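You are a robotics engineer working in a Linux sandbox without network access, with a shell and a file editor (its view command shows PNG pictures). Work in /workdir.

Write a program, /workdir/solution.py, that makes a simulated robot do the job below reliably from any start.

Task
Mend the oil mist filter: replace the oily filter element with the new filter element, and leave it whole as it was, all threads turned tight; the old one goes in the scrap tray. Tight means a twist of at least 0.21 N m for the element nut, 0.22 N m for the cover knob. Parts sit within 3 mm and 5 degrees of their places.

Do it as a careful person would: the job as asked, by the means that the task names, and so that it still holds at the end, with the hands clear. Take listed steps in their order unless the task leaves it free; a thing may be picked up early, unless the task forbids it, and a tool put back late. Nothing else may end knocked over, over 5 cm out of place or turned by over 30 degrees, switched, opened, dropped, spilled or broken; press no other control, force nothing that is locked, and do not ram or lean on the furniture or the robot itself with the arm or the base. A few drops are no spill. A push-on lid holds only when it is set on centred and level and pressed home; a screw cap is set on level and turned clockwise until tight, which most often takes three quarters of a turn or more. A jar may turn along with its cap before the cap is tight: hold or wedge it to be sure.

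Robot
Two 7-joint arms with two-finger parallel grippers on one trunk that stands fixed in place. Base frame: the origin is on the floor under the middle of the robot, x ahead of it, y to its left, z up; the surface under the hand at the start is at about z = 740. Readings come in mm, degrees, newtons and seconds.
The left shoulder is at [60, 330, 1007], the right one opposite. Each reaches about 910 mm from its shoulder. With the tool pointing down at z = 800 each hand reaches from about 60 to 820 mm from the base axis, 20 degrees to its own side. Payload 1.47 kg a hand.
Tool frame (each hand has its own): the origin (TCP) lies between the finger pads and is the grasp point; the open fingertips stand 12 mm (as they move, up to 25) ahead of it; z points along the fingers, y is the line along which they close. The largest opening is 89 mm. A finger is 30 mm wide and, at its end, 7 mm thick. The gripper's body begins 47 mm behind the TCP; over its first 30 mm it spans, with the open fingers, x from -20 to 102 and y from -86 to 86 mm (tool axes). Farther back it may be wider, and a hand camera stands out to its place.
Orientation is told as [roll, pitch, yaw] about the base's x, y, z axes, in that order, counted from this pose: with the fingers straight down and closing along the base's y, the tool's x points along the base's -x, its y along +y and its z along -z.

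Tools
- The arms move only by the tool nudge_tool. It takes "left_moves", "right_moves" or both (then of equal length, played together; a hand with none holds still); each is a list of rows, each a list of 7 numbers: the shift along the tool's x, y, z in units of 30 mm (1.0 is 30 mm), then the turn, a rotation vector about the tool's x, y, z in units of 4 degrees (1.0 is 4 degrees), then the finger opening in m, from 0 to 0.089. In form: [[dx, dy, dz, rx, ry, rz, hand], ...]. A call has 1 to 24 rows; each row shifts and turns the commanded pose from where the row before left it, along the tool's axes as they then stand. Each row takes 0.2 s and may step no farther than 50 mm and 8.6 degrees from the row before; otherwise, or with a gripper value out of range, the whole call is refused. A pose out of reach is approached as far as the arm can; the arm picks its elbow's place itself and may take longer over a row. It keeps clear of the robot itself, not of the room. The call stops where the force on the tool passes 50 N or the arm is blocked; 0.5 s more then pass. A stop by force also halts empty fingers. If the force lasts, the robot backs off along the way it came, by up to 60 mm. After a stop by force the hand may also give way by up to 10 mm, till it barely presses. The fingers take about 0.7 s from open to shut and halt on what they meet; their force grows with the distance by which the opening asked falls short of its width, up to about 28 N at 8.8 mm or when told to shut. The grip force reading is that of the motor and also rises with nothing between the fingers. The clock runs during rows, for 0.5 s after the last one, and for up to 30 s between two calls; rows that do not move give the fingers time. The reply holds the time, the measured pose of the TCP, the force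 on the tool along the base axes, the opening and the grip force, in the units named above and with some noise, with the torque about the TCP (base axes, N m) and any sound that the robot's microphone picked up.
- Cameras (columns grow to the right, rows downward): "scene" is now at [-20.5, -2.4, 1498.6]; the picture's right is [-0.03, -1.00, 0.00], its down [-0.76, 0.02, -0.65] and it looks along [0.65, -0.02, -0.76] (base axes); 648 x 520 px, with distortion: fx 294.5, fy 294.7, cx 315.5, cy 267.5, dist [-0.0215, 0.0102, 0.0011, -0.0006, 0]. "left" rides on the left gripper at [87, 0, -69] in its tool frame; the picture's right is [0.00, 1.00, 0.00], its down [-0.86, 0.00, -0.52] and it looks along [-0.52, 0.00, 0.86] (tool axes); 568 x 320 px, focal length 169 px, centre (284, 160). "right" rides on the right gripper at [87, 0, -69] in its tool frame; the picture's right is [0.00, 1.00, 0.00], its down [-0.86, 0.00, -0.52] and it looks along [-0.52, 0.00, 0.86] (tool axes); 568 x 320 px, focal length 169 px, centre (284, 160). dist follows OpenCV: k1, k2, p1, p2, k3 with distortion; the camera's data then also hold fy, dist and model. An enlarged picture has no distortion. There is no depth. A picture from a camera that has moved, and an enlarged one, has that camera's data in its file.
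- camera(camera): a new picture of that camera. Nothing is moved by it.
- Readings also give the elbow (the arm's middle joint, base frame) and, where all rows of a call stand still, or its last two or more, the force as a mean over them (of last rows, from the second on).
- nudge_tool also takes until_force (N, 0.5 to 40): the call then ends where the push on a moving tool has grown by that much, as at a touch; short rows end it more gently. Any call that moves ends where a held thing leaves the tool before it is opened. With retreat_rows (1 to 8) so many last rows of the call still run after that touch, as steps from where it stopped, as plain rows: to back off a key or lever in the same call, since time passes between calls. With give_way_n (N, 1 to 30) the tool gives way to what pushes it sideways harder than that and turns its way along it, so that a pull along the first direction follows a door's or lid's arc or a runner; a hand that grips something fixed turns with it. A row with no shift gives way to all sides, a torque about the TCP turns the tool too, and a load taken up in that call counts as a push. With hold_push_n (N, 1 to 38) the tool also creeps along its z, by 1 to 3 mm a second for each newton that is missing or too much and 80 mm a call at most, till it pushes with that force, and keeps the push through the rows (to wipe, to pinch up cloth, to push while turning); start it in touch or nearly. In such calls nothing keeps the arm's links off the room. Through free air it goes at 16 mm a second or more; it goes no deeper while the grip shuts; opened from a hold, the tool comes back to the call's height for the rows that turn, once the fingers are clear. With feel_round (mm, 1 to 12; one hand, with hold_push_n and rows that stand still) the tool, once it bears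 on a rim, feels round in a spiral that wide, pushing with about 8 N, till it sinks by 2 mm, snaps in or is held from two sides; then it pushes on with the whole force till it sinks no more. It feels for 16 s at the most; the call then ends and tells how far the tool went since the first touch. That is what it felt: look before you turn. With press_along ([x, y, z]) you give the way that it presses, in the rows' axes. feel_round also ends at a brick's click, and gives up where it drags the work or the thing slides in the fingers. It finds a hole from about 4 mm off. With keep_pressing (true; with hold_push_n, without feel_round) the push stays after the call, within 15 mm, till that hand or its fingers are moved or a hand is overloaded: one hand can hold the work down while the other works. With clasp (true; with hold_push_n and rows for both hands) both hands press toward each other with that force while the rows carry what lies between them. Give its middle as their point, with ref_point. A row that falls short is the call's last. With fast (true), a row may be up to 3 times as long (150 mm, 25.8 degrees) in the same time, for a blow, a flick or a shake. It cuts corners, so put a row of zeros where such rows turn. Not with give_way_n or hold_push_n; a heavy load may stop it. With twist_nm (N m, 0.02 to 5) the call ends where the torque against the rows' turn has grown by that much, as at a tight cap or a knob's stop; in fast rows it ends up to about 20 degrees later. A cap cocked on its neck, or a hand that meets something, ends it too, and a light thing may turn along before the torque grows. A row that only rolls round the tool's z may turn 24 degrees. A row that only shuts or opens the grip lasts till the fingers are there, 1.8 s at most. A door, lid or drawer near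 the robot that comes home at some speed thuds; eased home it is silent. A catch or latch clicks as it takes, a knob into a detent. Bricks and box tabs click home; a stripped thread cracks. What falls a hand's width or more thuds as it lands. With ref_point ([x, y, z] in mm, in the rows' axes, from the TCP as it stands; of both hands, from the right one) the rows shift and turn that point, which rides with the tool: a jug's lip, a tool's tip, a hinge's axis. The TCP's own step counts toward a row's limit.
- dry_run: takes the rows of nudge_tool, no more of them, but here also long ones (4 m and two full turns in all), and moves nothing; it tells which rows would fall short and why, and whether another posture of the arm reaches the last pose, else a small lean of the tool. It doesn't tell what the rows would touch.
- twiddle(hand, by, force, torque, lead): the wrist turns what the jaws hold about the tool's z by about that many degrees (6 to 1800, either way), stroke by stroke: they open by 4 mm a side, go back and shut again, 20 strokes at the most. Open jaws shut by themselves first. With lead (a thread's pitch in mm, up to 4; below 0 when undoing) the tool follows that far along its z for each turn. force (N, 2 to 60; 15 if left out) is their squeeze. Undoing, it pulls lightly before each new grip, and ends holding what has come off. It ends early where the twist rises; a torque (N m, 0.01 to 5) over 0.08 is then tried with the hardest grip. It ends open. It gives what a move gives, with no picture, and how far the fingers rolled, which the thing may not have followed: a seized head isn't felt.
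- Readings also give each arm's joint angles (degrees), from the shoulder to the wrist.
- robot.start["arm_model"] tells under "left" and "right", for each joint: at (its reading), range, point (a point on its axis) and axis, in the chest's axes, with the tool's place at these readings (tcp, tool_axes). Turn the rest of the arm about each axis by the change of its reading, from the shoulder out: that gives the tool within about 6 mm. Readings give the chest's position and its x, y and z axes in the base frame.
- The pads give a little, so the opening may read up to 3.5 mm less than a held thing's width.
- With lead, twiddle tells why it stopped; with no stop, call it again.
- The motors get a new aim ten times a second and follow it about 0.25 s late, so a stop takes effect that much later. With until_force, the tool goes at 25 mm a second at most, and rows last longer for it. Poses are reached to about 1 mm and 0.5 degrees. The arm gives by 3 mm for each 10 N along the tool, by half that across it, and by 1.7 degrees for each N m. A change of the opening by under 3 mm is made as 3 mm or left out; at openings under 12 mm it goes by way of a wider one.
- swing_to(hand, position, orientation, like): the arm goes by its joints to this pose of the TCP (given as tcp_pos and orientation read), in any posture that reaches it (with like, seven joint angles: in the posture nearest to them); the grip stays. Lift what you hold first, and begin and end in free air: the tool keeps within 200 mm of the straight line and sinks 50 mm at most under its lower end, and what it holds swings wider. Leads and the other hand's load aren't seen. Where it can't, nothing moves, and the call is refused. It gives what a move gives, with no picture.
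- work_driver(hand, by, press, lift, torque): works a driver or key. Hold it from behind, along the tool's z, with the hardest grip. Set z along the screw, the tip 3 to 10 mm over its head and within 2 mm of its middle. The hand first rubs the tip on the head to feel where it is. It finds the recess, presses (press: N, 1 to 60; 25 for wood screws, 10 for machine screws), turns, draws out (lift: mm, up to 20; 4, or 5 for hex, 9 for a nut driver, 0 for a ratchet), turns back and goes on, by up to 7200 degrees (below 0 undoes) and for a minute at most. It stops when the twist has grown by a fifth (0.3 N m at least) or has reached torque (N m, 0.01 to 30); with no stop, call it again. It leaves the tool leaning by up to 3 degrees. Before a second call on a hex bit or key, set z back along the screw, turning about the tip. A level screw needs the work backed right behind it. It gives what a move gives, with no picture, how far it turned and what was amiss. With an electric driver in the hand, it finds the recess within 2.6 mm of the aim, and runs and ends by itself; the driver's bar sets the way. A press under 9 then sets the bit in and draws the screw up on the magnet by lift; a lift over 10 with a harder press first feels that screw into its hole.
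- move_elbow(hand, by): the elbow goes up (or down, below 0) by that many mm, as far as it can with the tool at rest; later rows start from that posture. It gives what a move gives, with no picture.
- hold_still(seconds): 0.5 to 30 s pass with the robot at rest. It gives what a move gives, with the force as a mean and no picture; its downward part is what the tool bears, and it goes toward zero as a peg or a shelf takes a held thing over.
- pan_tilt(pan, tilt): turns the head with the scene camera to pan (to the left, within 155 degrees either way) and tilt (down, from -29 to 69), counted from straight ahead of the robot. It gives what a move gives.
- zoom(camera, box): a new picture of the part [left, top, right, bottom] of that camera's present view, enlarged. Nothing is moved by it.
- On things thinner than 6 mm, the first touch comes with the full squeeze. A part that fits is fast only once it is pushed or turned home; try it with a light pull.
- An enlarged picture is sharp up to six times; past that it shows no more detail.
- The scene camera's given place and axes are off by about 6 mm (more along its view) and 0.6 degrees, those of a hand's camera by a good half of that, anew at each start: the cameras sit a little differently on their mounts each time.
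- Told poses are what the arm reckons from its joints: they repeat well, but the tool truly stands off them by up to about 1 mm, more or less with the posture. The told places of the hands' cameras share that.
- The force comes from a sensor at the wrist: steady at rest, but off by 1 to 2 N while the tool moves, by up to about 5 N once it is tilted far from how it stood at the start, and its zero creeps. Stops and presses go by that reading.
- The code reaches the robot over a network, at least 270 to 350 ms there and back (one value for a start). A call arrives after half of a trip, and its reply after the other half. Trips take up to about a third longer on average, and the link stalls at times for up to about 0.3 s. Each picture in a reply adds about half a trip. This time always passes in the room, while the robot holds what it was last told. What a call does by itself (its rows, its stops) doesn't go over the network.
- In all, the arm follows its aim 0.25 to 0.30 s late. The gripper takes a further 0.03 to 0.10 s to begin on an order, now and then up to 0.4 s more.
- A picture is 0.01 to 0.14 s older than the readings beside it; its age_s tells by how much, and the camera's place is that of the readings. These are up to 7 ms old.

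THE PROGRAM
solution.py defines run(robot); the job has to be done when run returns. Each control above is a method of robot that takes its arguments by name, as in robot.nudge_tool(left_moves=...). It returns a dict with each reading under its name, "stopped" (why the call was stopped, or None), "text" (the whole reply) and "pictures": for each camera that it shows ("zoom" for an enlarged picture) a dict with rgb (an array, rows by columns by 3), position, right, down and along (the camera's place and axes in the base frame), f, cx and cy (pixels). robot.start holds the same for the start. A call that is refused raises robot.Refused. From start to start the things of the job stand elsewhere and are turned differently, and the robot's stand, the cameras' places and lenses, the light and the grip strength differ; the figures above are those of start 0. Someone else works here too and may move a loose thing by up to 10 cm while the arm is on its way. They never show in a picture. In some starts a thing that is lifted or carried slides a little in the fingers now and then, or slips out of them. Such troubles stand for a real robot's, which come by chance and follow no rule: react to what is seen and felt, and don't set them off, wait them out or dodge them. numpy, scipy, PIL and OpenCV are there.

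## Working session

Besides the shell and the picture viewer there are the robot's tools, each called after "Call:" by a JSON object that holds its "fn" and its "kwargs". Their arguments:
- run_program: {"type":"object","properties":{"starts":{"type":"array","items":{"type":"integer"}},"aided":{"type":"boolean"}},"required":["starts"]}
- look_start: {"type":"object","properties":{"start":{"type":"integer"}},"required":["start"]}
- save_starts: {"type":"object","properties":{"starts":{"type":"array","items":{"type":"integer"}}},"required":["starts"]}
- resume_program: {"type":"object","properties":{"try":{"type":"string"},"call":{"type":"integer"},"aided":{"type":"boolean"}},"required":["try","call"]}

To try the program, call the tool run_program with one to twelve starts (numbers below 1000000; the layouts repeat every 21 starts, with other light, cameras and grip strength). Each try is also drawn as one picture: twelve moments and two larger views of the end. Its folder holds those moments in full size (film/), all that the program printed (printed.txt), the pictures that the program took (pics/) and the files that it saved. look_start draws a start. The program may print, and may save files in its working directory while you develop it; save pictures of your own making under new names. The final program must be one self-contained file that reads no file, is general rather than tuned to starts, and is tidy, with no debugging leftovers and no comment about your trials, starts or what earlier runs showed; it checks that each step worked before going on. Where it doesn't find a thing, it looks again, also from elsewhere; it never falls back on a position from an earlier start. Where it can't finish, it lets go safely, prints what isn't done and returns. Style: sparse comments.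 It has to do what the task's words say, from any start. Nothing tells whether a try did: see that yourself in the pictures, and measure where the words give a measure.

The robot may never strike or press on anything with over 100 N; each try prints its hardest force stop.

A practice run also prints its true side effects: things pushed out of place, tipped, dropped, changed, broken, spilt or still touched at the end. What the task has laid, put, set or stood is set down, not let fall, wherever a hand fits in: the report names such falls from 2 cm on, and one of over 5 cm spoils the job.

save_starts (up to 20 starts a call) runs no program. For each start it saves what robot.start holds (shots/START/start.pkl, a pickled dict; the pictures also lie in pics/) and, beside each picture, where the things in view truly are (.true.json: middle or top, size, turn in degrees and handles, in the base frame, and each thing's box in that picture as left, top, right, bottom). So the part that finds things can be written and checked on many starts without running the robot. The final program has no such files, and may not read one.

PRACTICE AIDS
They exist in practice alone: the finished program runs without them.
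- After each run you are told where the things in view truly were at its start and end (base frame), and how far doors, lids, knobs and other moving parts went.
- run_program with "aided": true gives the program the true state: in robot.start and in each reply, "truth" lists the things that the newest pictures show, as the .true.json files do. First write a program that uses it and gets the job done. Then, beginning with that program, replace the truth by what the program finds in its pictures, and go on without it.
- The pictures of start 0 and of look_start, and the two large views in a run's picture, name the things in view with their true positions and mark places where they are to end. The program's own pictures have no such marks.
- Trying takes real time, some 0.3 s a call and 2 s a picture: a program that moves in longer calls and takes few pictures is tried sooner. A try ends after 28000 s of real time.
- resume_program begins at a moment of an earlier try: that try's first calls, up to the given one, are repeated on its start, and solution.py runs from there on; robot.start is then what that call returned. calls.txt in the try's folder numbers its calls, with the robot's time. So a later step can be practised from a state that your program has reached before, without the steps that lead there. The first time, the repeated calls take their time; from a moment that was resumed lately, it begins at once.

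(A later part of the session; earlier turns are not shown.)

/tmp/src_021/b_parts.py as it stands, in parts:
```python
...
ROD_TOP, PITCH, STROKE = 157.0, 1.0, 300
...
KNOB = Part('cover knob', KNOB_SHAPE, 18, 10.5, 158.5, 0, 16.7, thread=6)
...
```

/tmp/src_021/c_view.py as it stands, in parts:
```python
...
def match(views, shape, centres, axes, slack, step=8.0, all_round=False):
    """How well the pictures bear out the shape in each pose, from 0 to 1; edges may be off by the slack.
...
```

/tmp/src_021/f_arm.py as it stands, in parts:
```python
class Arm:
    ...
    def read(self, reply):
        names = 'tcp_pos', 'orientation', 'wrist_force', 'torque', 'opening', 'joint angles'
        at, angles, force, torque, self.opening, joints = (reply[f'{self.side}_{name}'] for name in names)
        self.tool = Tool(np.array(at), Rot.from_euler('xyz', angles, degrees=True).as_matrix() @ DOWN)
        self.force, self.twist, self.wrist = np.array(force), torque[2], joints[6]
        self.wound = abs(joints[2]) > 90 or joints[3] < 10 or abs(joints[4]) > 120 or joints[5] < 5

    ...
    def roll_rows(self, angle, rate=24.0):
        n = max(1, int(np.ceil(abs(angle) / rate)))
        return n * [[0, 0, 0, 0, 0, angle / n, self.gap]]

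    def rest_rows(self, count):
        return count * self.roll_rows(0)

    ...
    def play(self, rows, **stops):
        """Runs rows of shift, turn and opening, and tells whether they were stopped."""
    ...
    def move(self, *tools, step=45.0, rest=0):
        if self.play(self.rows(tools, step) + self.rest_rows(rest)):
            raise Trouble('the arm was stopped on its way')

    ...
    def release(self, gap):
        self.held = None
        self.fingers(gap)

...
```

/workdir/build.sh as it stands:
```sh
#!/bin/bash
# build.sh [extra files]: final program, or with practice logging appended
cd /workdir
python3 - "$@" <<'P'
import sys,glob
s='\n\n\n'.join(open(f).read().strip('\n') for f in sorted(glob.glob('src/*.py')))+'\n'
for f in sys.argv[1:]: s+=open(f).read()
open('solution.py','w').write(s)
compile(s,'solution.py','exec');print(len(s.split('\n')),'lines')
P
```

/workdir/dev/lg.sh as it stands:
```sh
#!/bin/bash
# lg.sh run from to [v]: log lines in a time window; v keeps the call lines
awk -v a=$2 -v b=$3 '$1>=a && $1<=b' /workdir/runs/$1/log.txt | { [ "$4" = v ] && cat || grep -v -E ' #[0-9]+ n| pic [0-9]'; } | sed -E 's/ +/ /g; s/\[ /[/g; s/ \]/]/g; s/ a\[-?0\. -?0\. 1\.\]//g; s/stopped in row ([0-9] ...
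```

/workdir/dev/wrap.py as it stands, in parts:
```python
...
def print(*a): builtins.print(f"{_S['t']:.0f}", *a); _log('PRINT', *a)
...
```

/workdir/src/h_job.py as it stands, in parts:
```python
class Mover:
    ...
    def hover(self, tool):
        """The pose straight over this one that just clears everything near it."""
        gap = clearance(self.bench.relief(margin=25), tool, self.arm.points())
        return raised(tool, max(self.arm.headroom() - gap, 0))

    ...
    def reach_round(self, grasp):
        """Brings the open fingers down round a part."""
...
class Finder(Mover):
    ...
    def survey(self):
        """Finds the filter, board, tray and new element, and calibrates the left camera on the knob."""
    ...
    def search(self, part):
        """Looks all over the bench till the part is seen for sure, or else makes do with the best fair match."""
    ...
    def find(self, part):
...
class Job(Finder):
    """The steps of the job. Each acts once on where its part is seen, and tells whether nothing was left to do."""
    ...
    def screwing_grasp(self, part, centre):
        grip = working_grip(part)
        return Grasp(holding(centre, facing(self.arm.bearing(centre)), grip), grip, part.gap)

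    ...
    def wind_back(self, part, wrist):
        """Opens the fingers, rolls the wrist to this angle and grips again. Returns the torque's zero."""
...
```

Call:
{"fn": "run_program", "kwargs": {"starts": [2101,2102,2103,2104,2105,2106,2108,2109,2110,2111,2112,2113], "aided": true}}

```text
start 2101: the program ran to its end; ended at 891 s after 426 calls; force stops 0; side effects: none; picture: runs/022_start2101/film.png
truly, at the start (base frame, mm): new filter element middle [732.0, 23.0, 780.0], turned -171.0 degrees; pressure disc middle [590.0, 180.0, 866.0], turned -90.0 degrees; filter cover middle [590.0, 180.0, 850.0], turned -90.0 degrees; element nut middle [590.0, 180.0, 878.0], turned -90.0 degrees; cover knob middle [590.0, 180.0, 908.0], turned -90.0 degrees; oily filter element middle [590.0, 180.0, 832.0], turned -90.0 degrees; scrap top [535.0, -90.0, 754.0], turned -90.0 degrees; scrap tray middle [535.0, -90.0, 767.0], turned -90.0 degrees; mist filter housing middle [590.0, 180.0, 828.0], turned -90.0 degrees
truly, at the end (base frame, mm): new filter element middle [590.0, 180.0, 832.0], turned -163.0 degrees; pressure disc middle [591.0, 180.0, 866.0], turned -90.0 degrees; filter cover middle [590.0, 180.0, 850.0], turned -87.0 degrees; element nut middle [590.0, 180.0, 878.0], turned 2.0 degrees; cover knob middle [590.0, 180.0, 908.0], turned 105.0 degrees; oily filter element middle [534.0, -89.0, 784.0], turned -129.0 degrees; scrap top [535.0, -90.0, 754.0], turned -90.0 degrees
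886 The filter is mended. Tightened: element nut 0.30 N m, cover knob 0.40 N m.

start 2102: the program ran to its end; ended at 961 s after 453 calls; force stops 0; side effects: none; picture: runs/022_start2102/film.png
truly, at the start (base frame, mm): new filter element middle [765.0, -29.0, 780.0], turned 76.0 degrees; pressure disc middle [640.0, 130.0, 866.0], turned -90.0 degrees; filter cover middle [640.0, 130.0, 850.0], turned -90.0 degrees; element nut middle [640.0, 130.0, 878.0], turned -90.0 degrees; cover knob middle [640.0, 130.0, 908.0], turned -90.0 degrees; oily filter element middle [640.0, 130.0, 832.0], turned -90.0 degrees; scrap top [585.0, -140.0, 754.0], turned -90.0 degrees
truly, at the end (base frame, mm): new filter element middle [639.0, 130.0, 832.0], turned 55.0 degrees; pressure disc middle [640.0, 130.0, 866.0], turned -91.0 degrees; filter cover middle [640.0, 130.0, 850.0], turned -91.0 degrees; element nut middle [640.0, 130.0, 878.0], turned -96.0 degrees; cover knob middle [640.0, 130.0, 908.0], turned 101.0 degrees; oily filter element middle [586.0, -138.0, 784.0], turned -50.0 degrees; scrap top [585.0, -140.0, 754.0], turned -90.0 degrees
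956 The filter is mended. Tightened: element nut 0.29 N m, cover knob 0.37 N m.

start 2103: the program ran to its end; ended at 906 s after 439 calls; force stops 0; side effects: none; picture: runs/022_start2103/film.png
truly, at the start (base frame, mm): new filter element middle [731.0, -13.0, 780.0], turned 150.0 degrees; pressure disc middle [590.0, 180.0, 866.0], turned -90.0 degrees; filter cover middle [590.0, 180.0, 850.0], turned -90.0 degrees; element nut middle [590.0, 180.0, 878.0], turned -90.0 degrees; cover knob middle [590.0, 180.0, 908.0], turned -90.0 degrees; oily filter element middle [590.0, 180.0, 832.0], turned -90.0 degrees; scrap top [535.0, -90.0, 754.0], turned -90.0 degrees; mist filter housing middle [590.0, 180.0, 828.0], turned -90.0 degrees; mist filter kit board middle [620.0, 180.0, 749.0], turned -90.0 degrees; scrap tray middle [535.0, -90.0, 767.0], turned -90.0 degrees
truly, at the end (base frame, mm): new filter element middle [590.0, 181.0, 832.0], turned 161.0 degrees; pressure disc middle [590.0, 181.0, 866.0], turned -90.0 degrees; filter cover middle [589.0, 180.0, 850.0], turned -91.0 degrees; element nut middle [590.0, 180.0, 878.0], turned -119.0 degrees; cover knob middle [590.0, 180.0, 908.0], turned 109.0 degrees; oily filter element middle [536.0, -89.0, 784.0], turned -130.0 degrees; scrap top [535.0, -90.0, 754.0], turned -90.0 degrees
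901 The filter is mended. Tightened: element nut 0.27 N m, cover knob 0.32 N m.

start 2104: the program ran to its end; ended at 902 s after 427 calls; force stops 0; side effects: none; picture: runs/022_start2104/film.png
truly, at the start (base frame, mm): new filter element middle [808.0, -9.0, 780.0], turned 155.0 degrees; pressure disc middle [690.0, 130.0, 866.0], turned -90.0 degrees; filter cover middle [690.0, 130.0, 850.0], turned -90.0 degrees; element nut middle [690.0, 130.0, 878.0], turned -90.0 degrees; cover knob middle [690.0, 130.0, 908.0], turned -90.0 degrees; oily filter element middle [690.0, 130.0, 832.0], turned -90.0 degrees; scrap top [635.0, -140.0, 754.0], turned -90.0 degrees
truly, at the end (base frame, mm): new filter element middle [690.0, 130.0, 832.0], turned 140.0 degrees; pressure disc middle [690.0, 131.0, 866.0], turned -94.0 degrees; filter cover middle [690.0, 131.0, 850.0], turned -90.0 degrees; element nut middle [690.0, 130.0, 878.0], turned -17.0 degrees; cover knob middle [690.0, 130.0, 908.0], turned 97.0 degrees; oily filter element middle [636.0, -139.0, 784.0], turned -139.0 degrees; scrap top [635.0, -140.0, 754.0], turned -90.0 degrees
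896 The filter is mended. Tightened: element nut 0.31 N m, cover knob 0.51 N m.

start 2105: the program ran to its end; ended at 912 s after 445 calls; force stops 0; side effects: none; picture: runs/022_start2105/film.png
truly, at the start (base frame, mm): new filter element middle [691.0, 147.0, 780.0], turned -95.0 degrees; pressure disc middle [590.0, 180.0, 866.0], turned -90.0 degrees; filter cover middle [590.0, 180.0, 850.0], turned -90.0 degrees; element nut middle [590.0, 180.0, 878.0], turned -90.0 degrees; cover knob middle [590.0, 180.0, 908.0], turned -90.0 degrees; oily filter element middle [590.0, 180.0, 832.0], turned -90.0 degrees; scrap top [535.0, -90.0, 754.0], turned -90.0 degrees; scrap tray middle [535.0, -90.0, 767.0], turned -90.0 degrees
truly, at the end (base frame, mm): new filter element middle [589.0, 180.0, 832.0], turned -95.0 degrees; pressure disc middle [589.0, 180.0, 866.0], turned -90.0 degrees; filter cover middle [588.0, 180.0, 850.0], turned -90.0 degrees; element nut middle [589.0, 180.0, 878.0], turned -91.0 degrees; cover knob middle [589.0, 180.0, 908.0], turned 71.0 degrees; oily filter element middle [533.0, -89.0, 784.0], turned -130.0 degrees; scrap top [535.0, -90.0, 754.0], turned -90.0 degrees
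907 The filter is mended. Tightened: element nut 0.26 N m, cover knob 0.40 N m.

start 2106: the program ran to its end; ended at 964 s after 449 calls; force stops 0; side effects: none; picture: runs/022_start2106/film.png
truly, at the start (base frame, mm): new filter element middle [679.0, 34.0, 780.0], turned -26.0 degrees; pressure disc middle [590.0, 180.0, 866.0], turned -90.0 degrees; filter cover middle [590.0, 180.0, 850.0], turned -90.0 degrees; element nut middle [590.0, 180.0, 878.0], turned -90.0 degrees; cover knob middle [590.0, 180.0, 908.0], turned -90.0 degrees; oily filter element middle [590.0, 180.0, 832.0], turned -90.0 degrees; scrap top [535.0, -90.0, 754.0], turned -90.0 degrees; scrap tray middle [535.0, -90.0, 767.0], turned -90.0 degrees
truly, at the end (base frame, mm): new filter element middle [589.0, 180.0, 832.0], turned -17.0 degrees; pressure disc middle [589.0, 181.0, 866.0], turned -90.0 degrees; filter cover middle [589.0, 180.0, 850.0], turned -91.0 degrees; element nut middle [589.0, 180.0, 878.0], turned -13.0 degrees; cover knob middle [589.0, 180.0, 908.0], turned 100.0 degrees; oily filter element middle [534.0, -89.0, 784.0], turned 170.0 degrees; scrap top [535.0, -90.0, 754.0], turned -90.0 degrees
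960 The filter is mended. Tightened: element nut 0.26 N m, cover knob 0.37 N m.

start 2108: the program ran to its end; ended at 897 s after 424 calls; force stops 0; side effects: none; picture: runs/022_start2108/film.png
truly, at the start (base frame, mm): new filter element middle [815.0, -27.0, 780.0], turned 41.0 degrees; pressure disc middle [690.0, 180.0, 866.0], turned -90.0 degrees; filter cover middle [690.0, 180.0, 850.0], turned -90.0 degrees; element nut middle [690.0, 180.0, 878.0], turned -90.0 degrees; cover knob middle [690.0, 180.0, 908.0], turned -90.0 degrees; oily filter element middle [690.0, 180.0, 832.0], turned -90.0 degrees; scrap top [646.0, 16.0, 754.0], turned 25.0 degrees
truly, at the end (base frame, mm): new filter element middle [690.0, 181.0, 832.0], turned 68.0 degrees; pressure disc middle [690.0, 180.0, 866.0], turned -93.0 degrees; filter cover middle [689.0, 180.0, 850.0], turned -93.0 degrees; element nut middle [690.0, 180.0, 878.0], turned -25.0 degrees; cover knob middle [690.0, 180.0, 908.0], turned 106.0 degrees; oily filter element middle [646.0, 16.0, 784.0], turned -105.0 degrees; scrap top [646.0, 16.0, 754.0], turned 25.0 degrees
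892 The filter is mended. Tightened: element nut 0.26 N m, cover knob 0.34 N m.

start 2109: the program ran to its end; ended at 945 s after 444 calls; force stops 0; side effects: none; picture: runs/022_start2109/film.png
truly, at the start (base frame, mm): new filter element middle [725.0, -49.0, 780.0], turned 8.0 degrees; pressure disc middle [590.0, 80.0, 866.0], turned -90.0 degrees; filter cover middle [590.0, 80.0, 850.0], turned -90.0 degrees; element nut middle [590.0, 80.0, 878.0], turned -90.0 degrees; cover knob middle [590.0, 80.0, 908.0], turned -90.0 degrees; oily filter element middle [590.0, 80.0, 832.0], turned -90.0 degrees; scrap top [544.0, -102.0, 754.0], turned -176.0 degrees; scrap tray middle [544.0, -102.0, 767.0], turned -176.0 degrees; mist filter housing middle [590.0, 80.0, 828.0], turned -90.0 degrees
truly, at the end (base frame, mm): new filter element middle [589.0, 80.0, 832.0], turned -18.0 degrees; pressure disc middle [589.0, 80.0, 866.0], turned -90.0 degrees; filter cover middle [589.0, 80.0, 850.0], turned -90.0 degrees; element nut middle [589.0, 81.0, 878.0], turned 105.0 degrees; cover knob middle [589.0, 81.0, 908.0], turned 101.0 degrees; oily filter element middle [544.0, -101.0, 784.0], turned 179.0 degrees; scrap top [544.0, -102.0, 754.0], turned -176.0 degrees
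940 The filter is mended. Tightened: element nut 0.26 N m, cover knob 0.49 N m.

start 2110: the program ran to its end; ended at 884 s after 426 calls; force stops 0; side effects: none; picture: runs/022_start2110/film.png
truly, at the start (base frame, mm): new filter element middle [691.0, -56.0, 780.0], turned -114.0 degrees; pressure disc middle [690.0, 80.0, 866.0], turned -90.0 degrees; filter cover middle [690.0, 80.0, 850.0], turned -90.0 degrees; element nut middle [690.0, 80.0, 878.0], turned -90.0 degrees; cover knob middle [690.0, 80.0, 908.0], turned -90.0 degrees; oily filter element middle [690.0, 80.0, 832.0], turned -90.0 degrees; scrap top [635.0, -190.0, 754.0], turned -90.0 degrees
truly, at the end (base frame, mm): new filter element middle [689.0, 81.0, 832.0], turned -104.0 degrees; pressure disc middle [690.0, 82.0, 866.0], turned -89.0 degrees; filter cover middle [689.0, 81.0, 850.0], turned -90.0 degrees; element nut middle [690.0, 81.0, 878.0], turned -11.0 degrees; cover knob middle [690.0, 81.0, 908.0], turned 98.0 degrees; oily filter element middle [634.0, -188.0, 784.0], turned -140.0 degrees; scrap top [635.0, -189.0, 754.0], turned -90.0 degrees
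877 The filter is mended. Tightened: element nut 0.31 N m, cover knob 0.49 N m.

start 2111: the program ran to its end; ended at 895 s after 424 calls; force stops 0; side effects: none; picture: runs/022_start2111/film.png
truly, at the start (base frame, mm): new filter element middle [777.0, -41.0, 780.0], turned 18.0 degrees; pressure disc middle [640.0, 130.0, 866.0], turned -90.0 degrees; filter cover middle [640.0, 130.0, 850.0], turned -90.0 degrees; element nut middle [640.0, 130.0, 878.0], turned -90.0 degrees; cover knob middle [640.0, 130.0, 908.0], turned -90.0 degrees; oily filter element middle [640.0, 130.0, 832.0], turned -90.0 degrees; scrap top [585.0, -140.0, 754.0], turned -90.0 degrees; scrap tray middle [585.0, -140.0, 767.0], turned -90.0 degrees
truly, at the end (base frame, mm): new filter element middle [639.0, 130.0, 832.0], turned -1.0 degrees; pressure disc middle [639.0, 130.0, 866.0], turned -90.0 degrees; filter cover middle [639.0, 131.0, 850.0], turned -91.0 degrees; element nut middle [640.0, 130.0, 878.0], turned 16.0 degrees; cover knob middle [640.0, 130.0, 908.0], turned 105.0 degrees; oily filter element middle [583.0, -139.0, 784.0], turned -53.0 degrees; scrap top [585.0, -140.0, 754.0], turned -90.0 degrees
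890 The filter is mended. Tightened: element nut 0.30 N m, cover knob 0.34 N m.

start 2112: the program ran to its end; ended at 901 s after 422 calls; force stops 0; side effects: none; picture: runs/022_start2112/film.png
truly, at the start (base frame, mm): new filter element middle [776.0, -28.0, 780.0], turned 13.0 degrees; pressure disc middle [640.0, 130.0, 866.0], turned -90.0 degrees; filter cover middle [640.0, 130.0, 850.0], turned -90.0 degrees; element nut middle [640.0, 130.0, 878.0], turned -90.0 degrees; cover knob middle [640.0, 130.0, 908.0], turned -90.0 degrees; oily filter element middle [640.0, 130.0, 832.0], turned -90.0 degrees; scrap top [585.0, -140.0, 754.0], turned -90.0 degrees; mist filter housing middle [640.0, 130.0, 828.0], turned -90.0 degrees; scrap tray middle [585.0, -140.0, 767.0], turned -90.0 degrees
truly, at the end (base frame, mm): new filter element middle [640.0, 130.0, 832.0], turned -7.0 degrees; pressure disc middle [640.0, 130.0, 866.0], turned -90.0 degrees; filter cover middle [639.0, 130.0, 850.0], turned -91.0 degrees; element nut middle [640.0, 130.0, 878.0], turned 14.0 degrees; cover knob middle [640.0, 130.0, 908.0], turned 92.0 degrees; oily filter element middle [588.0, -139.0, 784.0], turned -50.0 degrees; scrap top [585.0, -140.0, 754.0], turned -90.0 degrees
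895 The filter is mended. Tightened: element nut 0.26 N m, cover knob 0.56 N m.

start 2113: the program ran to its end; ended at 888 s after 414 calls; force stops 0; side effects: none; picture: runs/022_start2113/film.png
truly, at the start (base frame, mm): new filter element middle [845.0, 8.0, 780.0], turned 107.0 degrees; pressure disc middle [690.0, 180.0, 866.0], turned -90.0 degrees; filter cover middle [690.0, 180.0, 850.0], turned -90.0 degrees; element nut middle [690.0, 180.0, 878.0], turned -90.0 degrees; cover knob middle [690.0, 180.0, 908.0], turned -90.0 degrees; oily filter element middle [690.0, 180.0, 832.0], turned -90.0 degrees; scrap top [635.0, -90.0, 754.0], turned -90.0 degrees
truly, at the end (base frame, mm): new filter element middle [689.0, 180.0, 832.0], turned 86.0 degrees; pressure disc middle [689.0, 180.0, 866.0], turned -91.0 degrees; filter cover middle [689.0, 180.0, 850.0], turned -90.0 degrees; element nut middle [689.0, 180.0, 878.0], turned 21.0 degrees; cover knob middle [689.0, 180.0, 908.0], turned 94.0 degrees; oily filter element middle [634.0, -89.0, 784.0], turned -113.0 degrees; scrap top [635.0, -90.0, 754.0], turned -90.0 degrees
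882 The filter is mended. Tightened: element nut 0.30 N m, cover knob 0.46 N m.
```

```bash
cd /workdir && for r in 2112 2104 2109 2103; do echo == $r; awk '/> tighten cover knob/{s=1} s' runs/022_start$r/log.txt | grep -E ' #[0-9]+ n|nip_up' | sed -E 's/ +/ /g; s/\[[^]]*\] \[[^]]*\] f \[[^]]*\]//; s/q \[.*, (-?[0-9]+)\]/q7 \1/' | grep -B7 -A5 -m1 '> nip_up' | cut -c1-130; done
```

```text
== 2112
 845.2 #394 n24  tq 0.0 op 35.1 q7 -150
 849.8 #395 n14  tq -0.01 op 46.3 q7 131
 851.6 #396 n1  tq -0.02 op 36.0 q7 131
 857.3 #397 n24  tq 0.01 op 36.0 q7 -150
 861.2 #398 n14  tq -0.01 op 46.1 q7 131
 863.0 #399 n1  tq -0.01 op 35.6 q7 131
 865.6 #400 n24  tq -0.16 op 35.6 q7 44 stopped in row 9 (left hand): the torque grew by the amount asked; the commanded pose is n
 865.6 > nip_up cover knob
 867.0 #401 n2  tq -0.01 op 45.6 q7 59
 868.5 #402 n1  tq 0.0 op 36.0 q7 58
 870.0 #403 n3  tq 0.18 op 36.0 q7 56
 871.5 #404 n3  tq 0.06 op 36.0 q7 53
 873.0 #405 n3  tq 0.15 op 36.0 q7 50
== 2104
 854.3 #404 n24  tq 0.0 op 35.6 q7 -150
 858.1 #405 n14  tq -0.04 op 45.7 q7 134
 860.0 #406 n1  tq -0.04 op 35.3 q7 134
 865.7 #407 n24  tq -0.01 op 35.3 q7 -150
 869.7 #408 n14  tq -0.04 op 46.4 q7 134
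 871.6 #409 n1  tq -0.04 op 36.0 q7 134
 874.2 #410 n24  tq -0.17 op 36.0 q7 47 stopped in row 9 (left hand): the torque grew by the amount asked; the commanded pose is n
 874.2 > nip_up cover knob
 875.7 #411 n2  tq -0.04 op 46.1 q7 62
 877.5 #412 n1  tq -0.04 op 35.3 q7 62
 879.0 #413 n3  tq 0.07 op 35.3 q7 59
 880.5 #414 n3  tq 0.12 op 35.3 q7 56
 881.9 #415 n3  tq 0.08 op 35.3 q7 53
== 2109
 890.8 #418 n24  tq 0.06 op 35.5 q7 -150
 894.9 #419 n14  tq 0.02 op 45.6 q7 130
 896.8 #420 n1  tq 0.0 op 35.5 q7 130
 903.2 #421 n24  tq 0.0 op 35.5 q7 -150
 907.9 #422 n14  tq 0.03 op 45.6 q7 128
 909.2 #423 n1  tq 0.05 op 35.2 q7 128
 912.3 #424 n24  tq 0.0 op 35.2 q7 39 stopped in row 9 (left hand): the torque grew by the amount asked; the commanded pose is now
 912.3 > nip_up cover knob
 913.8 #425 n2  tq 0.03 op 46.4 q7 53
 915.6 #426 n1  tq -0.02 op 35.5 q7 53
 917.1 #427 n3  tq 0.19 op 35.5 q7 51
 918.6 #428 n3  tq 0.07 op 35.5 q7 48
 920.0 #429 n3  tq 0.2 op 35.5 q7 45
== 2103
 864.1 #418 n24  tq 0.07 op 36.0 q7 -150
 867.9 #419 n14  tq 0.03 op 45.6 q7 136
 869.4 #420 n1  tq 0.0 op 35.6 q7 137
 875.0 #421 n24  tq 0.05 op 35.6 q7 -150
 878.8 #422 n14  tq 0.03 op 45.6 q7 137
 880.6 #423 n1  tq 0.02 op 35.6 q7 137
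 883.1 #424 n24  tq -0.11 op 35.6 q7 52 stopped in row 8 (left hand): the torque grew by the amount asked; the commanded pose is n
 883.1 > nip_up cover knob
 884.5 #425 n2  tq 0.03 op 46.0 q7 67
 886.3 #426 n1  tq 0.03 op 35.6 q7 67
 887.7 #427 n3  tq 0.15 op 35.6 q7 64
 889.2 #428 n3  tq 0.11 op 35.6 q7 62
 890.6 #429 n3  tq 0.08 op 35.6 q7 59
```

```bash
cd /workdir && cat > dev/margins.py <<'P'
import sys,re,glob,collections,numpy as np
D=collections.defaultdict(list)
for f in sorted(sum((glob.glob(f'/workdir/runs/{r}_*/log.txt') for r in sys.argv[1:]),[])):
    L=open(f).read().split('\n'); name=f.split('/')[-2]; st=[]; tries=0
    for i,l in enumerate(L):
        m=re.match(r'\s*([\d.]+) ( *) (\S+) ?(.*)',l)
        if not m: continue
        t,d,k,rest=float(m[1]),len(m[2]),m[3],m[4]
        if k=='>': st=st[:d]+[rest.split(' P[')[0].split(' [')[0].split(' G(')[0].split(' T[')[0].strip()]
        if k=='score':
            ctx=st[:d][-1] if st[:d] else ''
            if ctx.startswith('calibrate'): ctx='calibrate'
            D['score '+ctx].append((float(rest.split()[0]),name,t))
        if k=='>' and rest.startswith(('search','examine','stand_up','drag','let_go')): D['n '+st[-1]].append((1,name,t))
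        if k=='=' and rest.startswith('settle') and st[:d] and st[:d][-1].startswith('insert'): D['_ins '+st[:d][-2]].append((name,t))
for k in sorted(D):
    v=D[k]
    if k.startswith('score'):
        v.sort(); a=np.array([x[0] for x in v]); print(f'{k:36s} n{len(a):4d} med {np.median(a):.2f} low',' '.join(f'{x[0]:.2f}({x[1][-4:]}@{x[2]:.0f})' for x in v[:4]))
    elif k.startswith('n '): print(k,[f'{x[1][-4:]}@{x[2]:.0f}' for x in v][:8])
    else: print(k,dict(collections.Counter(collections.Counter(x[0] for x in v).values())))
P
python3 dev/margins.py 022
```

```text
_ins put_on_rod cover knob {2: 12}
_ins put_on_rod element nut {2: 12}
_ins put_on_rod filter cover {2: 12}
_ins put_on_rod new element {2: 11, 6: 1}
_ins put_on_rod pressure disc {2: 12}
n examine element nut ['2103@490', '2103@498']
n examine filter cover ['2101@676', '2111@658']
n examine pressure disc ['2102@492']
n search element nut ['2103@490']
score calibrate                      n  48 med 0.60 low 0.33(2101@35) 0.51(2108@35) 0.52(2102@36) 0.53(2113@36)
score confirm cover knob             n  60 med 0.57 low 0.42(2108@738) 0.47(2110@154) 0.49(2110@730) 0.51(2112@154)
score confirm element nut            n  60 med 0.61 low 0.02(2103@488) 0.44(2101@501) 0.51(2112@493) 0.56(2113@506)
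score confirm filter cover           n  48 med 0.38 low 0.04(2101@673) 0.06(2111@654) 0.31(2101@158) 0.31(2113@723)
score confirm new element            n  24 med 0.49 low 0.42(2102@482) 0.43(2104@459) 0.44(2113@457) 0.45(2101@450)
score confirm oily element           n  24 med 0.50 low 0.44(2104@362) 0.46(2101@353) 0.46(2113@402) 0.47(2113@357)
score confirm pressure disc          n  48 med 0.61 low 0.01(2102@490) 0.50(2101@494) 0.52(2106@520) 0.52(2110@488)
score examine element nut            n   3 med 0.60 low 0.00(2103@490) 0.60(2103@498) 0.62(2103@504)
score examine filter cover           n   4 med 0.41 low 0.38(2101@676) 0.38(2101@684) 0.43(2111@658) 0.45(2111@666)
score examine pressure disc          n   2 med 0.48 low 0.37(2102@492) 0.59(2102@499)
score locate_filter                  n 270 med 0.57 low 0.24(2104@734) 0.25(2104@43) 0.26(2101@713) 0.27(2104@702)
score put_down                       n  60 med 0.48 low 0.25(2104@190) 0.26(2101@184) 0.27(2110@185) 0.28(2103@179)
```

```bash
cd /workdir && cat > dev/nip.py <<'P'
import sys,re,glob
for f in sorted(sum((glob.glob(f'/workdir/runs/{r}*/log.txt') for r in sys.argv[2:]),[])):
    on=False
    for l in open(f):
        if '> nip_up '+sys.argv[1] in l: on=True; tq=[]
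        elif on and '< nip_up' in l:
            on=False; print(f.split('/')[-2][-4:],' '.join(f'{100*(t-tq[0][0]):.0f}' for t,q,o in tq[1:]),'| op',tq[1][2],tq[-1][2])
        elif on and ' tq ' in l: tq.append((float(re.search(r'tq (\S+)',l)[1]),l.split(',')[-1].strip(),re.search(r'op (\S+)',l)[1]))
P
python3 dev/nip.py cover 022; python3 dev/nip.py element 022; W=170 dev/lg.sh 022_start2112 864 895 v | cut -c1-150 | head -32
```

```text
2101 1 17 10 11 22 3 4 40 | op 35.6 35.3
2102 -2 -3 14 19 11 12 22 8 21 24 37 | op 36.0 35.4
2103 0 12 8 5 21 17 2 32 | op 35.6 35.6
2104 0 11 16 12 18 27 27 21 20 51 | op 35.3 35.3
2105 0 6 8 -3 23 11 4 28 40 | op 35.2 35.2
2106 -3 15 16 21 16 18 21 17 0 3 -1 37 | op 35.7 35.4
2108 0 9 16 20 23 27 34 | op 35.6 35.6
2109 -5 16 4 17 5 25 20 23 12 9 20 11 49 | op 35.5 35.2
2110 2 19 22 16 16 22 23 49 | op 35.2 35.2
2111 0 16 11 13 19 19 18 17 34 | op 36.0 35.1
2112 1 19 7 16 12 10 17 24 17 11 14 16 26 29 56 | op 36.0 35.6
2113 -1 13 5 20 9 29 27 19 19 18 46 | op 35.1 35.5
2101 0 14 12 5 14 14 21 22 17 24 12 10 16 22 30 | op 28.1 27.7
2102 3 21 14 14 12 13 18 28 23 21 22 15 9 11 6 18 14 26 23 12 18 12 11 16 29 | op 27.5 27.5
2103 1 11 19 13 16 10 8 17 23 26 18 12 23 15 12 15 19 17 27 18 14 13 16 6 9 | op 27.9 27.2
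2104 -1 13 13 16 13 14 11 10 15 19 22 19 12 16 15 12 18 22 29 31 | op 28.1 27.7
2105 -3 11 13 15 13 16 23 21 17 12 13 13 19 19 24 24 19 21 7 8 10 5 26 13 12 | op 27.6 28.1
2106 -2 9 12 15 19 20 18 24 15 11 11 12 18 26 18 26 13 23 5 5 12 18 15 17 24 | op 27.5 27.9
2108 1 12 12 15 12 15 13 12 12 18 14 23 14 16 16 13 11 21 19 26 13 19 13 12 10 | op 28.1 27.6
2109 -1 10 11 9 16 14 17 18 16 17 13 11 14 24 20 23 15 19 11 13 3 11 18 20 26 | op 27.6 28.1
2110 0 10 11 14 13 23 18 23 17 15 22 19 18 22 28 29 21 16 16 13 6 21 24 31 | op 27.2 27.6
2111 0 19 21 21 19 4 12 15 20 15 16 20 19 12 5 14 25 30 | op 27.9 27.6
2112 0 13 16 8 11 12 12 16 18 18 22 15 11 13 6 15 20 26 21 17 16 14 9 13 16 | op 28.0 27.2
2113 0 9 9 19 15 14 6 8 10 18 27 24 16 12 18 13 18 21 30 | op 28.1 27.7
 865.6 #400 n24 [639.8, 130.1, 925.8] [-0.2, 0.0, -165.8] f [-0.6 -0.6 1.1] tq -0.16 op 35.6 q [33, 82, -19, 70, 44] STOP9 torque grew by the amount a
 865.6 > nip_up cover knob
 867.0 #401 n2 [639.6, 129.8, 925.8] [-0.1, 0.0, -150.5] f [0.4 -0.2 0.5] tq -0.01 op 45.6 q [30, 82, -17, 69, 59]
 868.5 #402 n1 [639.6, 130.0, 925.9] [-0.2, 0.0, -150.6] f [0.2 0.1 0.6] tq 0.0 op 36.0 q [30, 82, -17, 69, 58]
 870.0 #403 n3 [639.6, 130.0, 925.9] [-0.2, 0.0, -153.3] f [0.2 -0.2 0.8] tq 0.18 op 36.0 q [31, 82, -18, 69, 56]
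 871.5 #404 n3 [639.5, 130.0, 925.9] [-0.1, 0.0, -156.2] f [0.4 -0.6 1.] tq 0.06 op 36.0 q [31, 82, -18, 69, 53]
 873.0 #405 n3 [639.5, 130.0, 925.9] [-0.2, 0.0, -159.3] f [0.3 -0.8 0.9] tq 0.15 op 36.0 q [32, 82, -18, 69, 50]
 874.5 #406 n3 [639.5, 130.0, 925.8] [-0.2, 0.0, -162.3] f [0.5 -0.3 1.] tq 0.11 op 36.0 q [32, 82, -18, 69, 48]
 875.9 #407 n3 [639.5, 130.0, 925.7] [-0.2, 0.1, -165.1] f [0.3 0. 0.8] tq 0.09 op 36.0 q [32, 82, -19, 69, 45]
 877.3 #408 n3 [639.5, 130.0, 925.6] [-0.3, 0.1, -168.2] f [0.4 -0.3 0.6] tq 0.16 op 36.0 q [33, 82, -19, 69, 42]
 878.8 #409 n3 [639.5, 130.0, 925.5] [-0.5, 0.1, -171.2] f [0.7 -0.6 0.6] tq 0.23 op 35.6 q [33, 82, -20, 70, 39]
 880.2 #410 n3 [639.9, 129.9, 925.4] [-0.3, 0.1, -174.3] f [1.2 -0.6 0.7] tq 0.16 op 35.6 q [34, 82, -20, 69, 36]
 882.5 #411 n3 [640.0, 129.9, 925.3] [-0.3, 0.0, -177.4] f [1.3 -0.6 0.4] tq 0.1 op 35.1 q [34, 82, -20, 70, 33]
 884.1 #412 n3 [640.0, 129.9, 925.2] [-0.5, 0.0, 179.9] f [0.8 -0.8 -1.1] tq 0.13 op 35.1 q [34, 82, -20, 70, 31]
 885.8 #413 n3 [640.2, 129.9, 925.2] [-0.4, 0.0, 176.9] f [0.4 -1. -1.5] tq 0.15 op 35.1 q [35, 82, -21, 70, 28]
 887.3 #414 n3 [640.3, 129.9, 925.2] [-0.4, 0.0, 174.2] f [0.2 -0.8 -1.6] tq 0.25 op 35.1 q [35, 82, -21, 70, 25]
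 888.7 #415 n3 [640.2, 129.9, 925.2] [-0.2, 0.2, 171.4] f [3. -1.8 -2.2] tq 0.28 op 35.1 q [36, 83, -21, 69, 23]
 890.2 #416 n3 [640.2, 129.8, 925.2] [-0.4, 0.1, 168.3] f [0.6 -0.8 -1.8] tq 0.55 op 35.6 q [38, 82, -23, 70, 20]
 890.2 < nip_up -> 0.56 TRUE [640.0, 130.0, 914.0] yaw-147.0 tilt0 @782.3
 892.2 #417 n1 [640.1, 129.9, 926.4] [-0.4, 0.1, 167.6] f [0.5 -0.3 -0.2] tq 0.0 op 51.7 q [38, 82, -23, 70, 20]
 893.5 #418 n2 [639.8, 129.9, 962.6] [-0.4, 0.1, 167.6] f [0.5 -0.1 0.4] tq -0.01 op 51.7 q [38, 78, -21, 75, 19]
 893.5 > find cover knob
 893.5 > unwind 
 893.5 > confirm cover knob P[639.8 130.1 909.]
 893.5 > locate_filter 
```

```bash
cd /workdir && cat > dev/tight.py <<'P'
import sys,re,glob
for part in ('cover knob','element nut'):
    out=[]
    for f in sorted(sum((glob.glob(f'/workdir/runs/{r}*/log.txt') for r in sys.argv[1:]),[])):
        y0=peak=None; on=False; gf=''
        for l in open(f):
            if '> put_on_rod '+part in l: on=True
            if on and 'measure_grip' in l and 'yaw' in l: y0=float(re.search(r'yaw(\S+)',l)[1]); on=False; peak=None
            if '> nip_up '+part in l: cur=True; n=0
            elif '> nip_up' in l: cur=False
            if '< nip_up' in l and cur and y0 is not None: peak=float(re.search(r'-> (\S+)',l)[1]); 
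            if peak and '< find' in l and y0 is not None:
                y1=float(re.search(r'yaw(\S+)',l)[1]); out.append(((y0-y1)%360,peak,f.split('/')[-2][-4:])); y0=None
    print(part,' '.join(f'{a:.0f}:{p:.2f}({n})' for a,p,n in sorted(out)))
P
python3 dev/tight.py 022; python3 dev/tight.py 020; python3 dev/tight.py 012; ls runs | grep ^013
```

```text
cover knob 28:0.34(2108) 30:0.32(2103) 30:0.34(2111) 33:0.40(2101) 35:0.37(2102) 37:0.49(2109) 37:0.51(2104) 38:0.49(2110) 39:0.37(2106) 41:0.46(2113) 41:0.56(2112) 68:0.40(2105)
element nut 21:0.30(2111) 22:0.30(2101) 22:0.30(2113) 23:0.26(2108) 23:0.26(2112) 23:0.31(2104) 24:0.26(2106) 24:0.29(2102) 25:0.26(2105) 25:0.26(2109) 25:0.31(2110) 38:0.27(2103)
cover knob 23:0.31(rt14) 28:0.30(rt10) 28:0.31(art0) 30:0.35(art2) 31:0.30(art8) 31:0.30(rt12) 33:0.35(art4)
element nut 21:0.30(art4) 23:0.24(rt10) 24:0.29(art2) 24:0.29(rt14) 24:0.33(art6) 25:0.25(rt12) 25:0.28(art0) 25:0.30(art8)
cover knob 23:0.30(rt21) 26:0.33(art8) 28:0.31(rt16) 29:0.36(art3) 30:0.35(rt23) 30:0.41(rt17) 32:0.37(rt19) 33:0.35(rt28) 34:0.36(rt12) 34:0.39(rt13) 35:0.37(rt15) 39:0.32(rt26)
element nut 21:0.32(art8) 21:0.33(rt19) 22:0.28(rt13) 23:0.26(rt15) 23:0.26(rt21) 24:0.26(rt28) 24:0.27(rt12) 24:0.27(rt17) 24:0.28(art3) 24:0.28(rt26) 25:0.26(rt16) 27:0.27(rt23)
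013_start10
013_start15
013_start16
013_start19
013_start21
013_start23
013_start28
013_start3
```

```bash
cd /workdir && tail -48 runs/013_start3/solution.py | cut -c1-200; for r in 3 10 21; do cat runs/013_start$r/printed.txt | cut -c1-260 | head -12; done
```

```text
def _v(self, picture):
    v = _view(self, picture)
    _LOG.append(dict(tag='/'.join(_S['stack'][1:]), t=_S['t'], pic=dict(picture, position=v.told_at, rgb=cv2.imencode('.png', np.clip(picture['rgb'], 0, 255).astype(np.uint8))[1]),
                     p=self.tool.at, R=self.tool.axes, open=self.opening, mount=self.mount, white=self.white, held=self.held and self.held.name, grip=self.grip and tuple(self.grip), truth=list(_TR.val
    _log(f'  pic {len(_LOG) - 1}')
    return v
Arm.view = _v
_init = Job.__init__
def _i(self, robot): _init(self, robot); _S['job'] = self
Job.__init__ = _i
_run = run
def run(robot):
    try: _run(_Robot(robot))
    except Exception: _log(traceback.format_exc()); builtins.print(traceback.format_exc()[-600:])
    finally: pickle.dump(_LOG, open('log.pkl', 'wb'))


def _exp(robot):
    job = Job(robot); job.survey()
    for part in (KNOB, COVER): job.achieve(job.remove, part)
    pose = job.find(NUT); arm = job.arm
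    job.reach_round(job.screwing_grasp(NUT, pose.centre))
    out = open('exp.txt', 'w')
    def yaw(tag, zero=0):
        tq = arm.twist - zero
        r = robot.camera(camera='left')
        o = [o for o in r['truth'] if o['name'] == 'element nut']
        builtins.print(tag, f"hand {facing_of(arm.tool):.1f} tq {tq:.2f} tq2 {r.get('left_torque', [0,0,9])[2] - zero:.2f} op {arm.opening} gf {r.get('left_grasp_force')} yaw {o[0]['yaw'] if o else No
    def back(tag, n):
        zero = job.wind_back(NUT, 0); yaw(tag + ' grip', zero)
        for k in range(n):
            arm.play(arm.roll_rows(-2) + arm.rest_rows(2)); yaw(tag, zero)
    yaw('start')
    back('undo0', 10)
    arm.play(arm.roll_rows(-90) + arm.rest_rows(1)); yaw('loose')
    zero = job.wind_back(NUT, 150); yaw('regrip', zero)
    arm.play(arm.roll_rows(STROKE, 12.5), twist_nm=0.15); yaw('stopped', zero)
    zero = job.wind_back(NUT, arm.wrist + 90 if arm.wrist < -60 else arm.wrist + 15); yaw('nip grip', zero)
    for step in range(24):
        arm.play(arm.roll_rows(3) + arm.rest_rows(2)); yaw('nip', zero)
    arm.release(NUT.gap); yaw('released', zero)
    back('undo1', 10)
    arm.release(NUT.gap); yaw('released', zero)
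    r = robot.twiddle(hand='left', by=120, force=60, torque=0.3); arm.read(r); arm.aim = arm.tool
    builtins.print([l for l in r['text'].split('\n') if not l.startswith(('left', 'right', 'chest', 'head'))], file=out, flush=True); yaw('twiddled')
    back('undo2', 10)
    arm.release(NUT.gap)
_run = _exp
196 filter cover: something is in the way
```

```bash
cd /workdir && python3 - <<'P'
import glob,re,itertools
for f in sorted(glob.glob('runs/013_*/exp.txt')):
    print(f.split('/')[1])
    rows=[]
    for l in open(f):
        m=re.match(r'(.*) hand (\S+) tq (\S+) tq2 (\S+) op (\S+) gf (\S+) yaw (\S+)',l)
        if m: rows.append(m.groups())
    for tag,g in itertools.groupby(rows,key=lambda r:r[0]):
        g=list(g)
        if tag in('nip','undo1','stopped','twiddled','undo0'): print('  ',tag,'gf',g[0][5],' '.join(f"{100*float(r[2]):.0f}/{float(r[6]):.0f}" if r[6]!='None' else '?' for r in g))
P
```

```text
013_start10
   undo0 gf None -24/-90 -21/-90 -19/-90 -13/-90 -19/-90 -24/-90 -30/-90 -33/-90 -33/-90 -31/-90
   stopped gf None -16/-85
   nip gf None 30/-85 20/-85 18/-85 11/-85 15/-85 22/-85 28/-85 30/-85 23/-85 22/-85 18/-85 19/-85 27/-85 31/-85 33/-85 24/-85 24/-85 18/-85 10/-85 16/-85 19/-85 27/-85 29/-85 26/-85
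   undo1 gf None -21/-85 -18/-85 -11/-85 -14/-85 -21/-85 -26/-85 -29/-85 -32/-85 -30/-85 -28/-85
   twiddled gf None 0/-85
013_start15
   undo0 gf None -18/-90 -13/-90 -21/-90 -28/-90 -30/-90 -34/-90 -32/-89 -28/-89 -27/-89 -23/-89
   stopped gf None -19/-74
   nip gf None 23/-76 26/-79 27/-82 23/-83 25/-83 21/-83 14/-83 18/-83 26/-83 29/-84 33/-85 33/-87 30/-88 24/-88 19/-88 16/-88 11/-88 14/-88 24/-88 30/-88 26/-88 23/-88 20/-88 16/-88
   undo1 gf None -15/-88 -23/-88 -27/-88 -31/-88 -30/-88 -28/-87 -27/-87 -25/-87 -23/-87 -21/-87
   twiddled gf None -2/-88
013_start16
   undo0 gf None -26/-90 -31/-90 -33/-90 -34/-90 -32/-90 -28/-90 -26/-90 -21/-90 -19/-90 -16/-90
   stopped gf None -16/-87
   nip gf None 14/-87 20/-87 28/-87 29/-87 27/-87 26/-87 19/-87 16/-87 11/-87 13/-87 21/-87 28/-87 27/-87 21/-87 21/-87 17/-87 21/-87 28/-87 31/-87 29/-87 22/-87 21/-87 17/-87 5/-87
   undo1 gf None -33/-87 -31/-87 -32/-87 -28/-87 -26/-87 -20/-87 -20/-87 -18/-87 -10/-87 -14/-87
   twiddled gf None 0/-88
013_start19
   undo0 gf None -17/-90 -15/-90 -21/-90 -27/-90 -30/-90 -32/-90 -32/-90 -27/-89 -26/-89 -23/-89
   stopped gf None -21/-83
   nip gf None 30/-83 24/-83 21/-83 17/-83 10/-83 15/-83 23/-83 30/-84 21/-84 24/-84 16/-84 18/-84 22/-84 26/-84 29/-84 25/-84 26/-84 23/-84 17/-84 10/-84 16/-84 22/-84 30/-84 27/-84
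   undo1 gf None -19/-84 -14/-84 -21/-84 -27/-84 -31/-84 -33/-84 -33/-83 -32/-82 -28/-80 -26/-78
   twiddled gf None 2/-83
013_start21
   undo0 gf None -21/-90 -27/-90 -32/-90 -33/-90 -32/-90 -27/-90 -25/-90 -24/-90 -20/-90 -19/-90
   stopped gf None -17/-84
   nip gf None 22/-84 17/-84 7/-84 9/-84 11/-84 25/-84 25/-85 23/-85 21/-85 16/-85 10/-85 21/-85 27/-85 29/-85 25/-86 21/-86 18/-86 11/-86 5/-86 13/-86 18/-86 31/-86 22/-86 21/-86
   undo1 gf None -16/-86 -20/-86 -26/-86 -29/-86 -29/-86 -33/-85 -31/-84 -24/-84 -22/-84 -24/-84
   twiddled gf None 1/-84
013_start23
   undo0 gf None -17/-90 -9/-90 -22/-90 -26/-90 -31/-90 -31/-90 -30/-90 -27/-90 -24/-90 -22/-90
   stopped gf None -27/-85
   nip gf None 32/-85 25/-85 22/-85 20/-85 14/-85 11/-85 15/-85 23/-85 28/-85 25/-85 21/-85 18/-85 13/-85 20/-85 29/-85 30/-85 29/-85 24/-85 19/-85 15/-85 11/-85 15/-86 22/-86 33/-86
   undo1 gf None -16/-85 -14/-85 -21/-85 -26/-85 -28/-85 -31/-85 -31/-85 -26/-85 -27/-85 -20/-85
   twiddled gf None 0/-85
013_start28
   undo0 gf None -12/-90 -26/-90 -19/-90 -18/-90 -16/-90 -12/-90 -17/-90 -22/-90 -29/-90 -30/-90
   stopped gf None -19/-88
   nip gf None 24/-88 17/-88 16/-88 13/-88 20/-88 25/-88 30/-88 28/-88 20/-88 17/-88 12/-88 22/-88 24/-88 29/-88 25/-88 21/-88 17/-88 11/-88 12/-88 16/-88 22/-88 27/-88 22/-88 18/-88
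   undo1 gf None -24/-88 -22/-88 -20/-88 -16/-88 -16/-88 -23/-88 -28/-88 -32/-88 -32/-88 -34/-88
   twiddled gf None -2/-88
013_start3
   undo0 gf None -20/-90 -25/-90 -28/-90 -31/-90 -29/-90 -28/-90 -26/-90 -21/-90 -18/-90 -18/-90
   stopped gf None -29/-84
   nip gf None 31/-85 31/-85 28/-85 21/-85 20/-85 10/-85 15/-85 21/-85 26/-85 22/-85 21/-85 21/-85 13/-85 11/-85 26/-85 31/-85 31/-85 29/-86 21/-86 20/-86 13/-86 10/-86 17/-86 23/-86
   undo1 gf None -15/-86 -22/-86 -28/-86 -30/-86 -32/-85 -30/-85 -28/-85 -25/-85 -22/-85 -20/-85
   twiddled gf None 0/-86
```

```bash
cd /workdir && cat > dev/strip.py <<'P'


def _exp(robot):
    job = Job(robot); job.survey()
    pose = job.find(KNOB); arm = job.arm
    job.reach_round(job.screwing_grasp(KNOB, pose.centre))
    def yaw():
        r = robot.camera(camera='left')
        return {o['name']: o['yaw'] for o in r['truth']}.get('cover knob')
    out = []
    zero = job.wind_back(KNOB, 150); peak = 0
    for step in range(30):
        arm.play(arm.roll_rows(3) + arm.rest_rows(2)); peak = max(peak, arm.twist - zero)
    out.append(f'slow {peak:.2f} yaw {yaw()}')
    for rate in (12.5, 12.5):
        job.wind_back(KNOB, 150)
        arm.play(arm.roll_rows(STROKE, rate) + arm.rest_rows(1)); out.append(f'stroke yaw {yaw()}')
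    zero = job.wind_back(KNOB, 150); peak = 0
    for step in range(12):
        arm.play(arm.roll_rows(3) + arm.rest_rows(2)); peak = max(peak, arm.twist - zero)
    out.append(f'slow {peak:.2f} yaw {yaw()}')
    builtins.print(*out)
    arm.release(KNOB.gap); arm.move(job.hover(arm.aim))
_run = _exp
P
./build.sh dev/wrap.py dev/strip.py
```

```text
1680 lines
```

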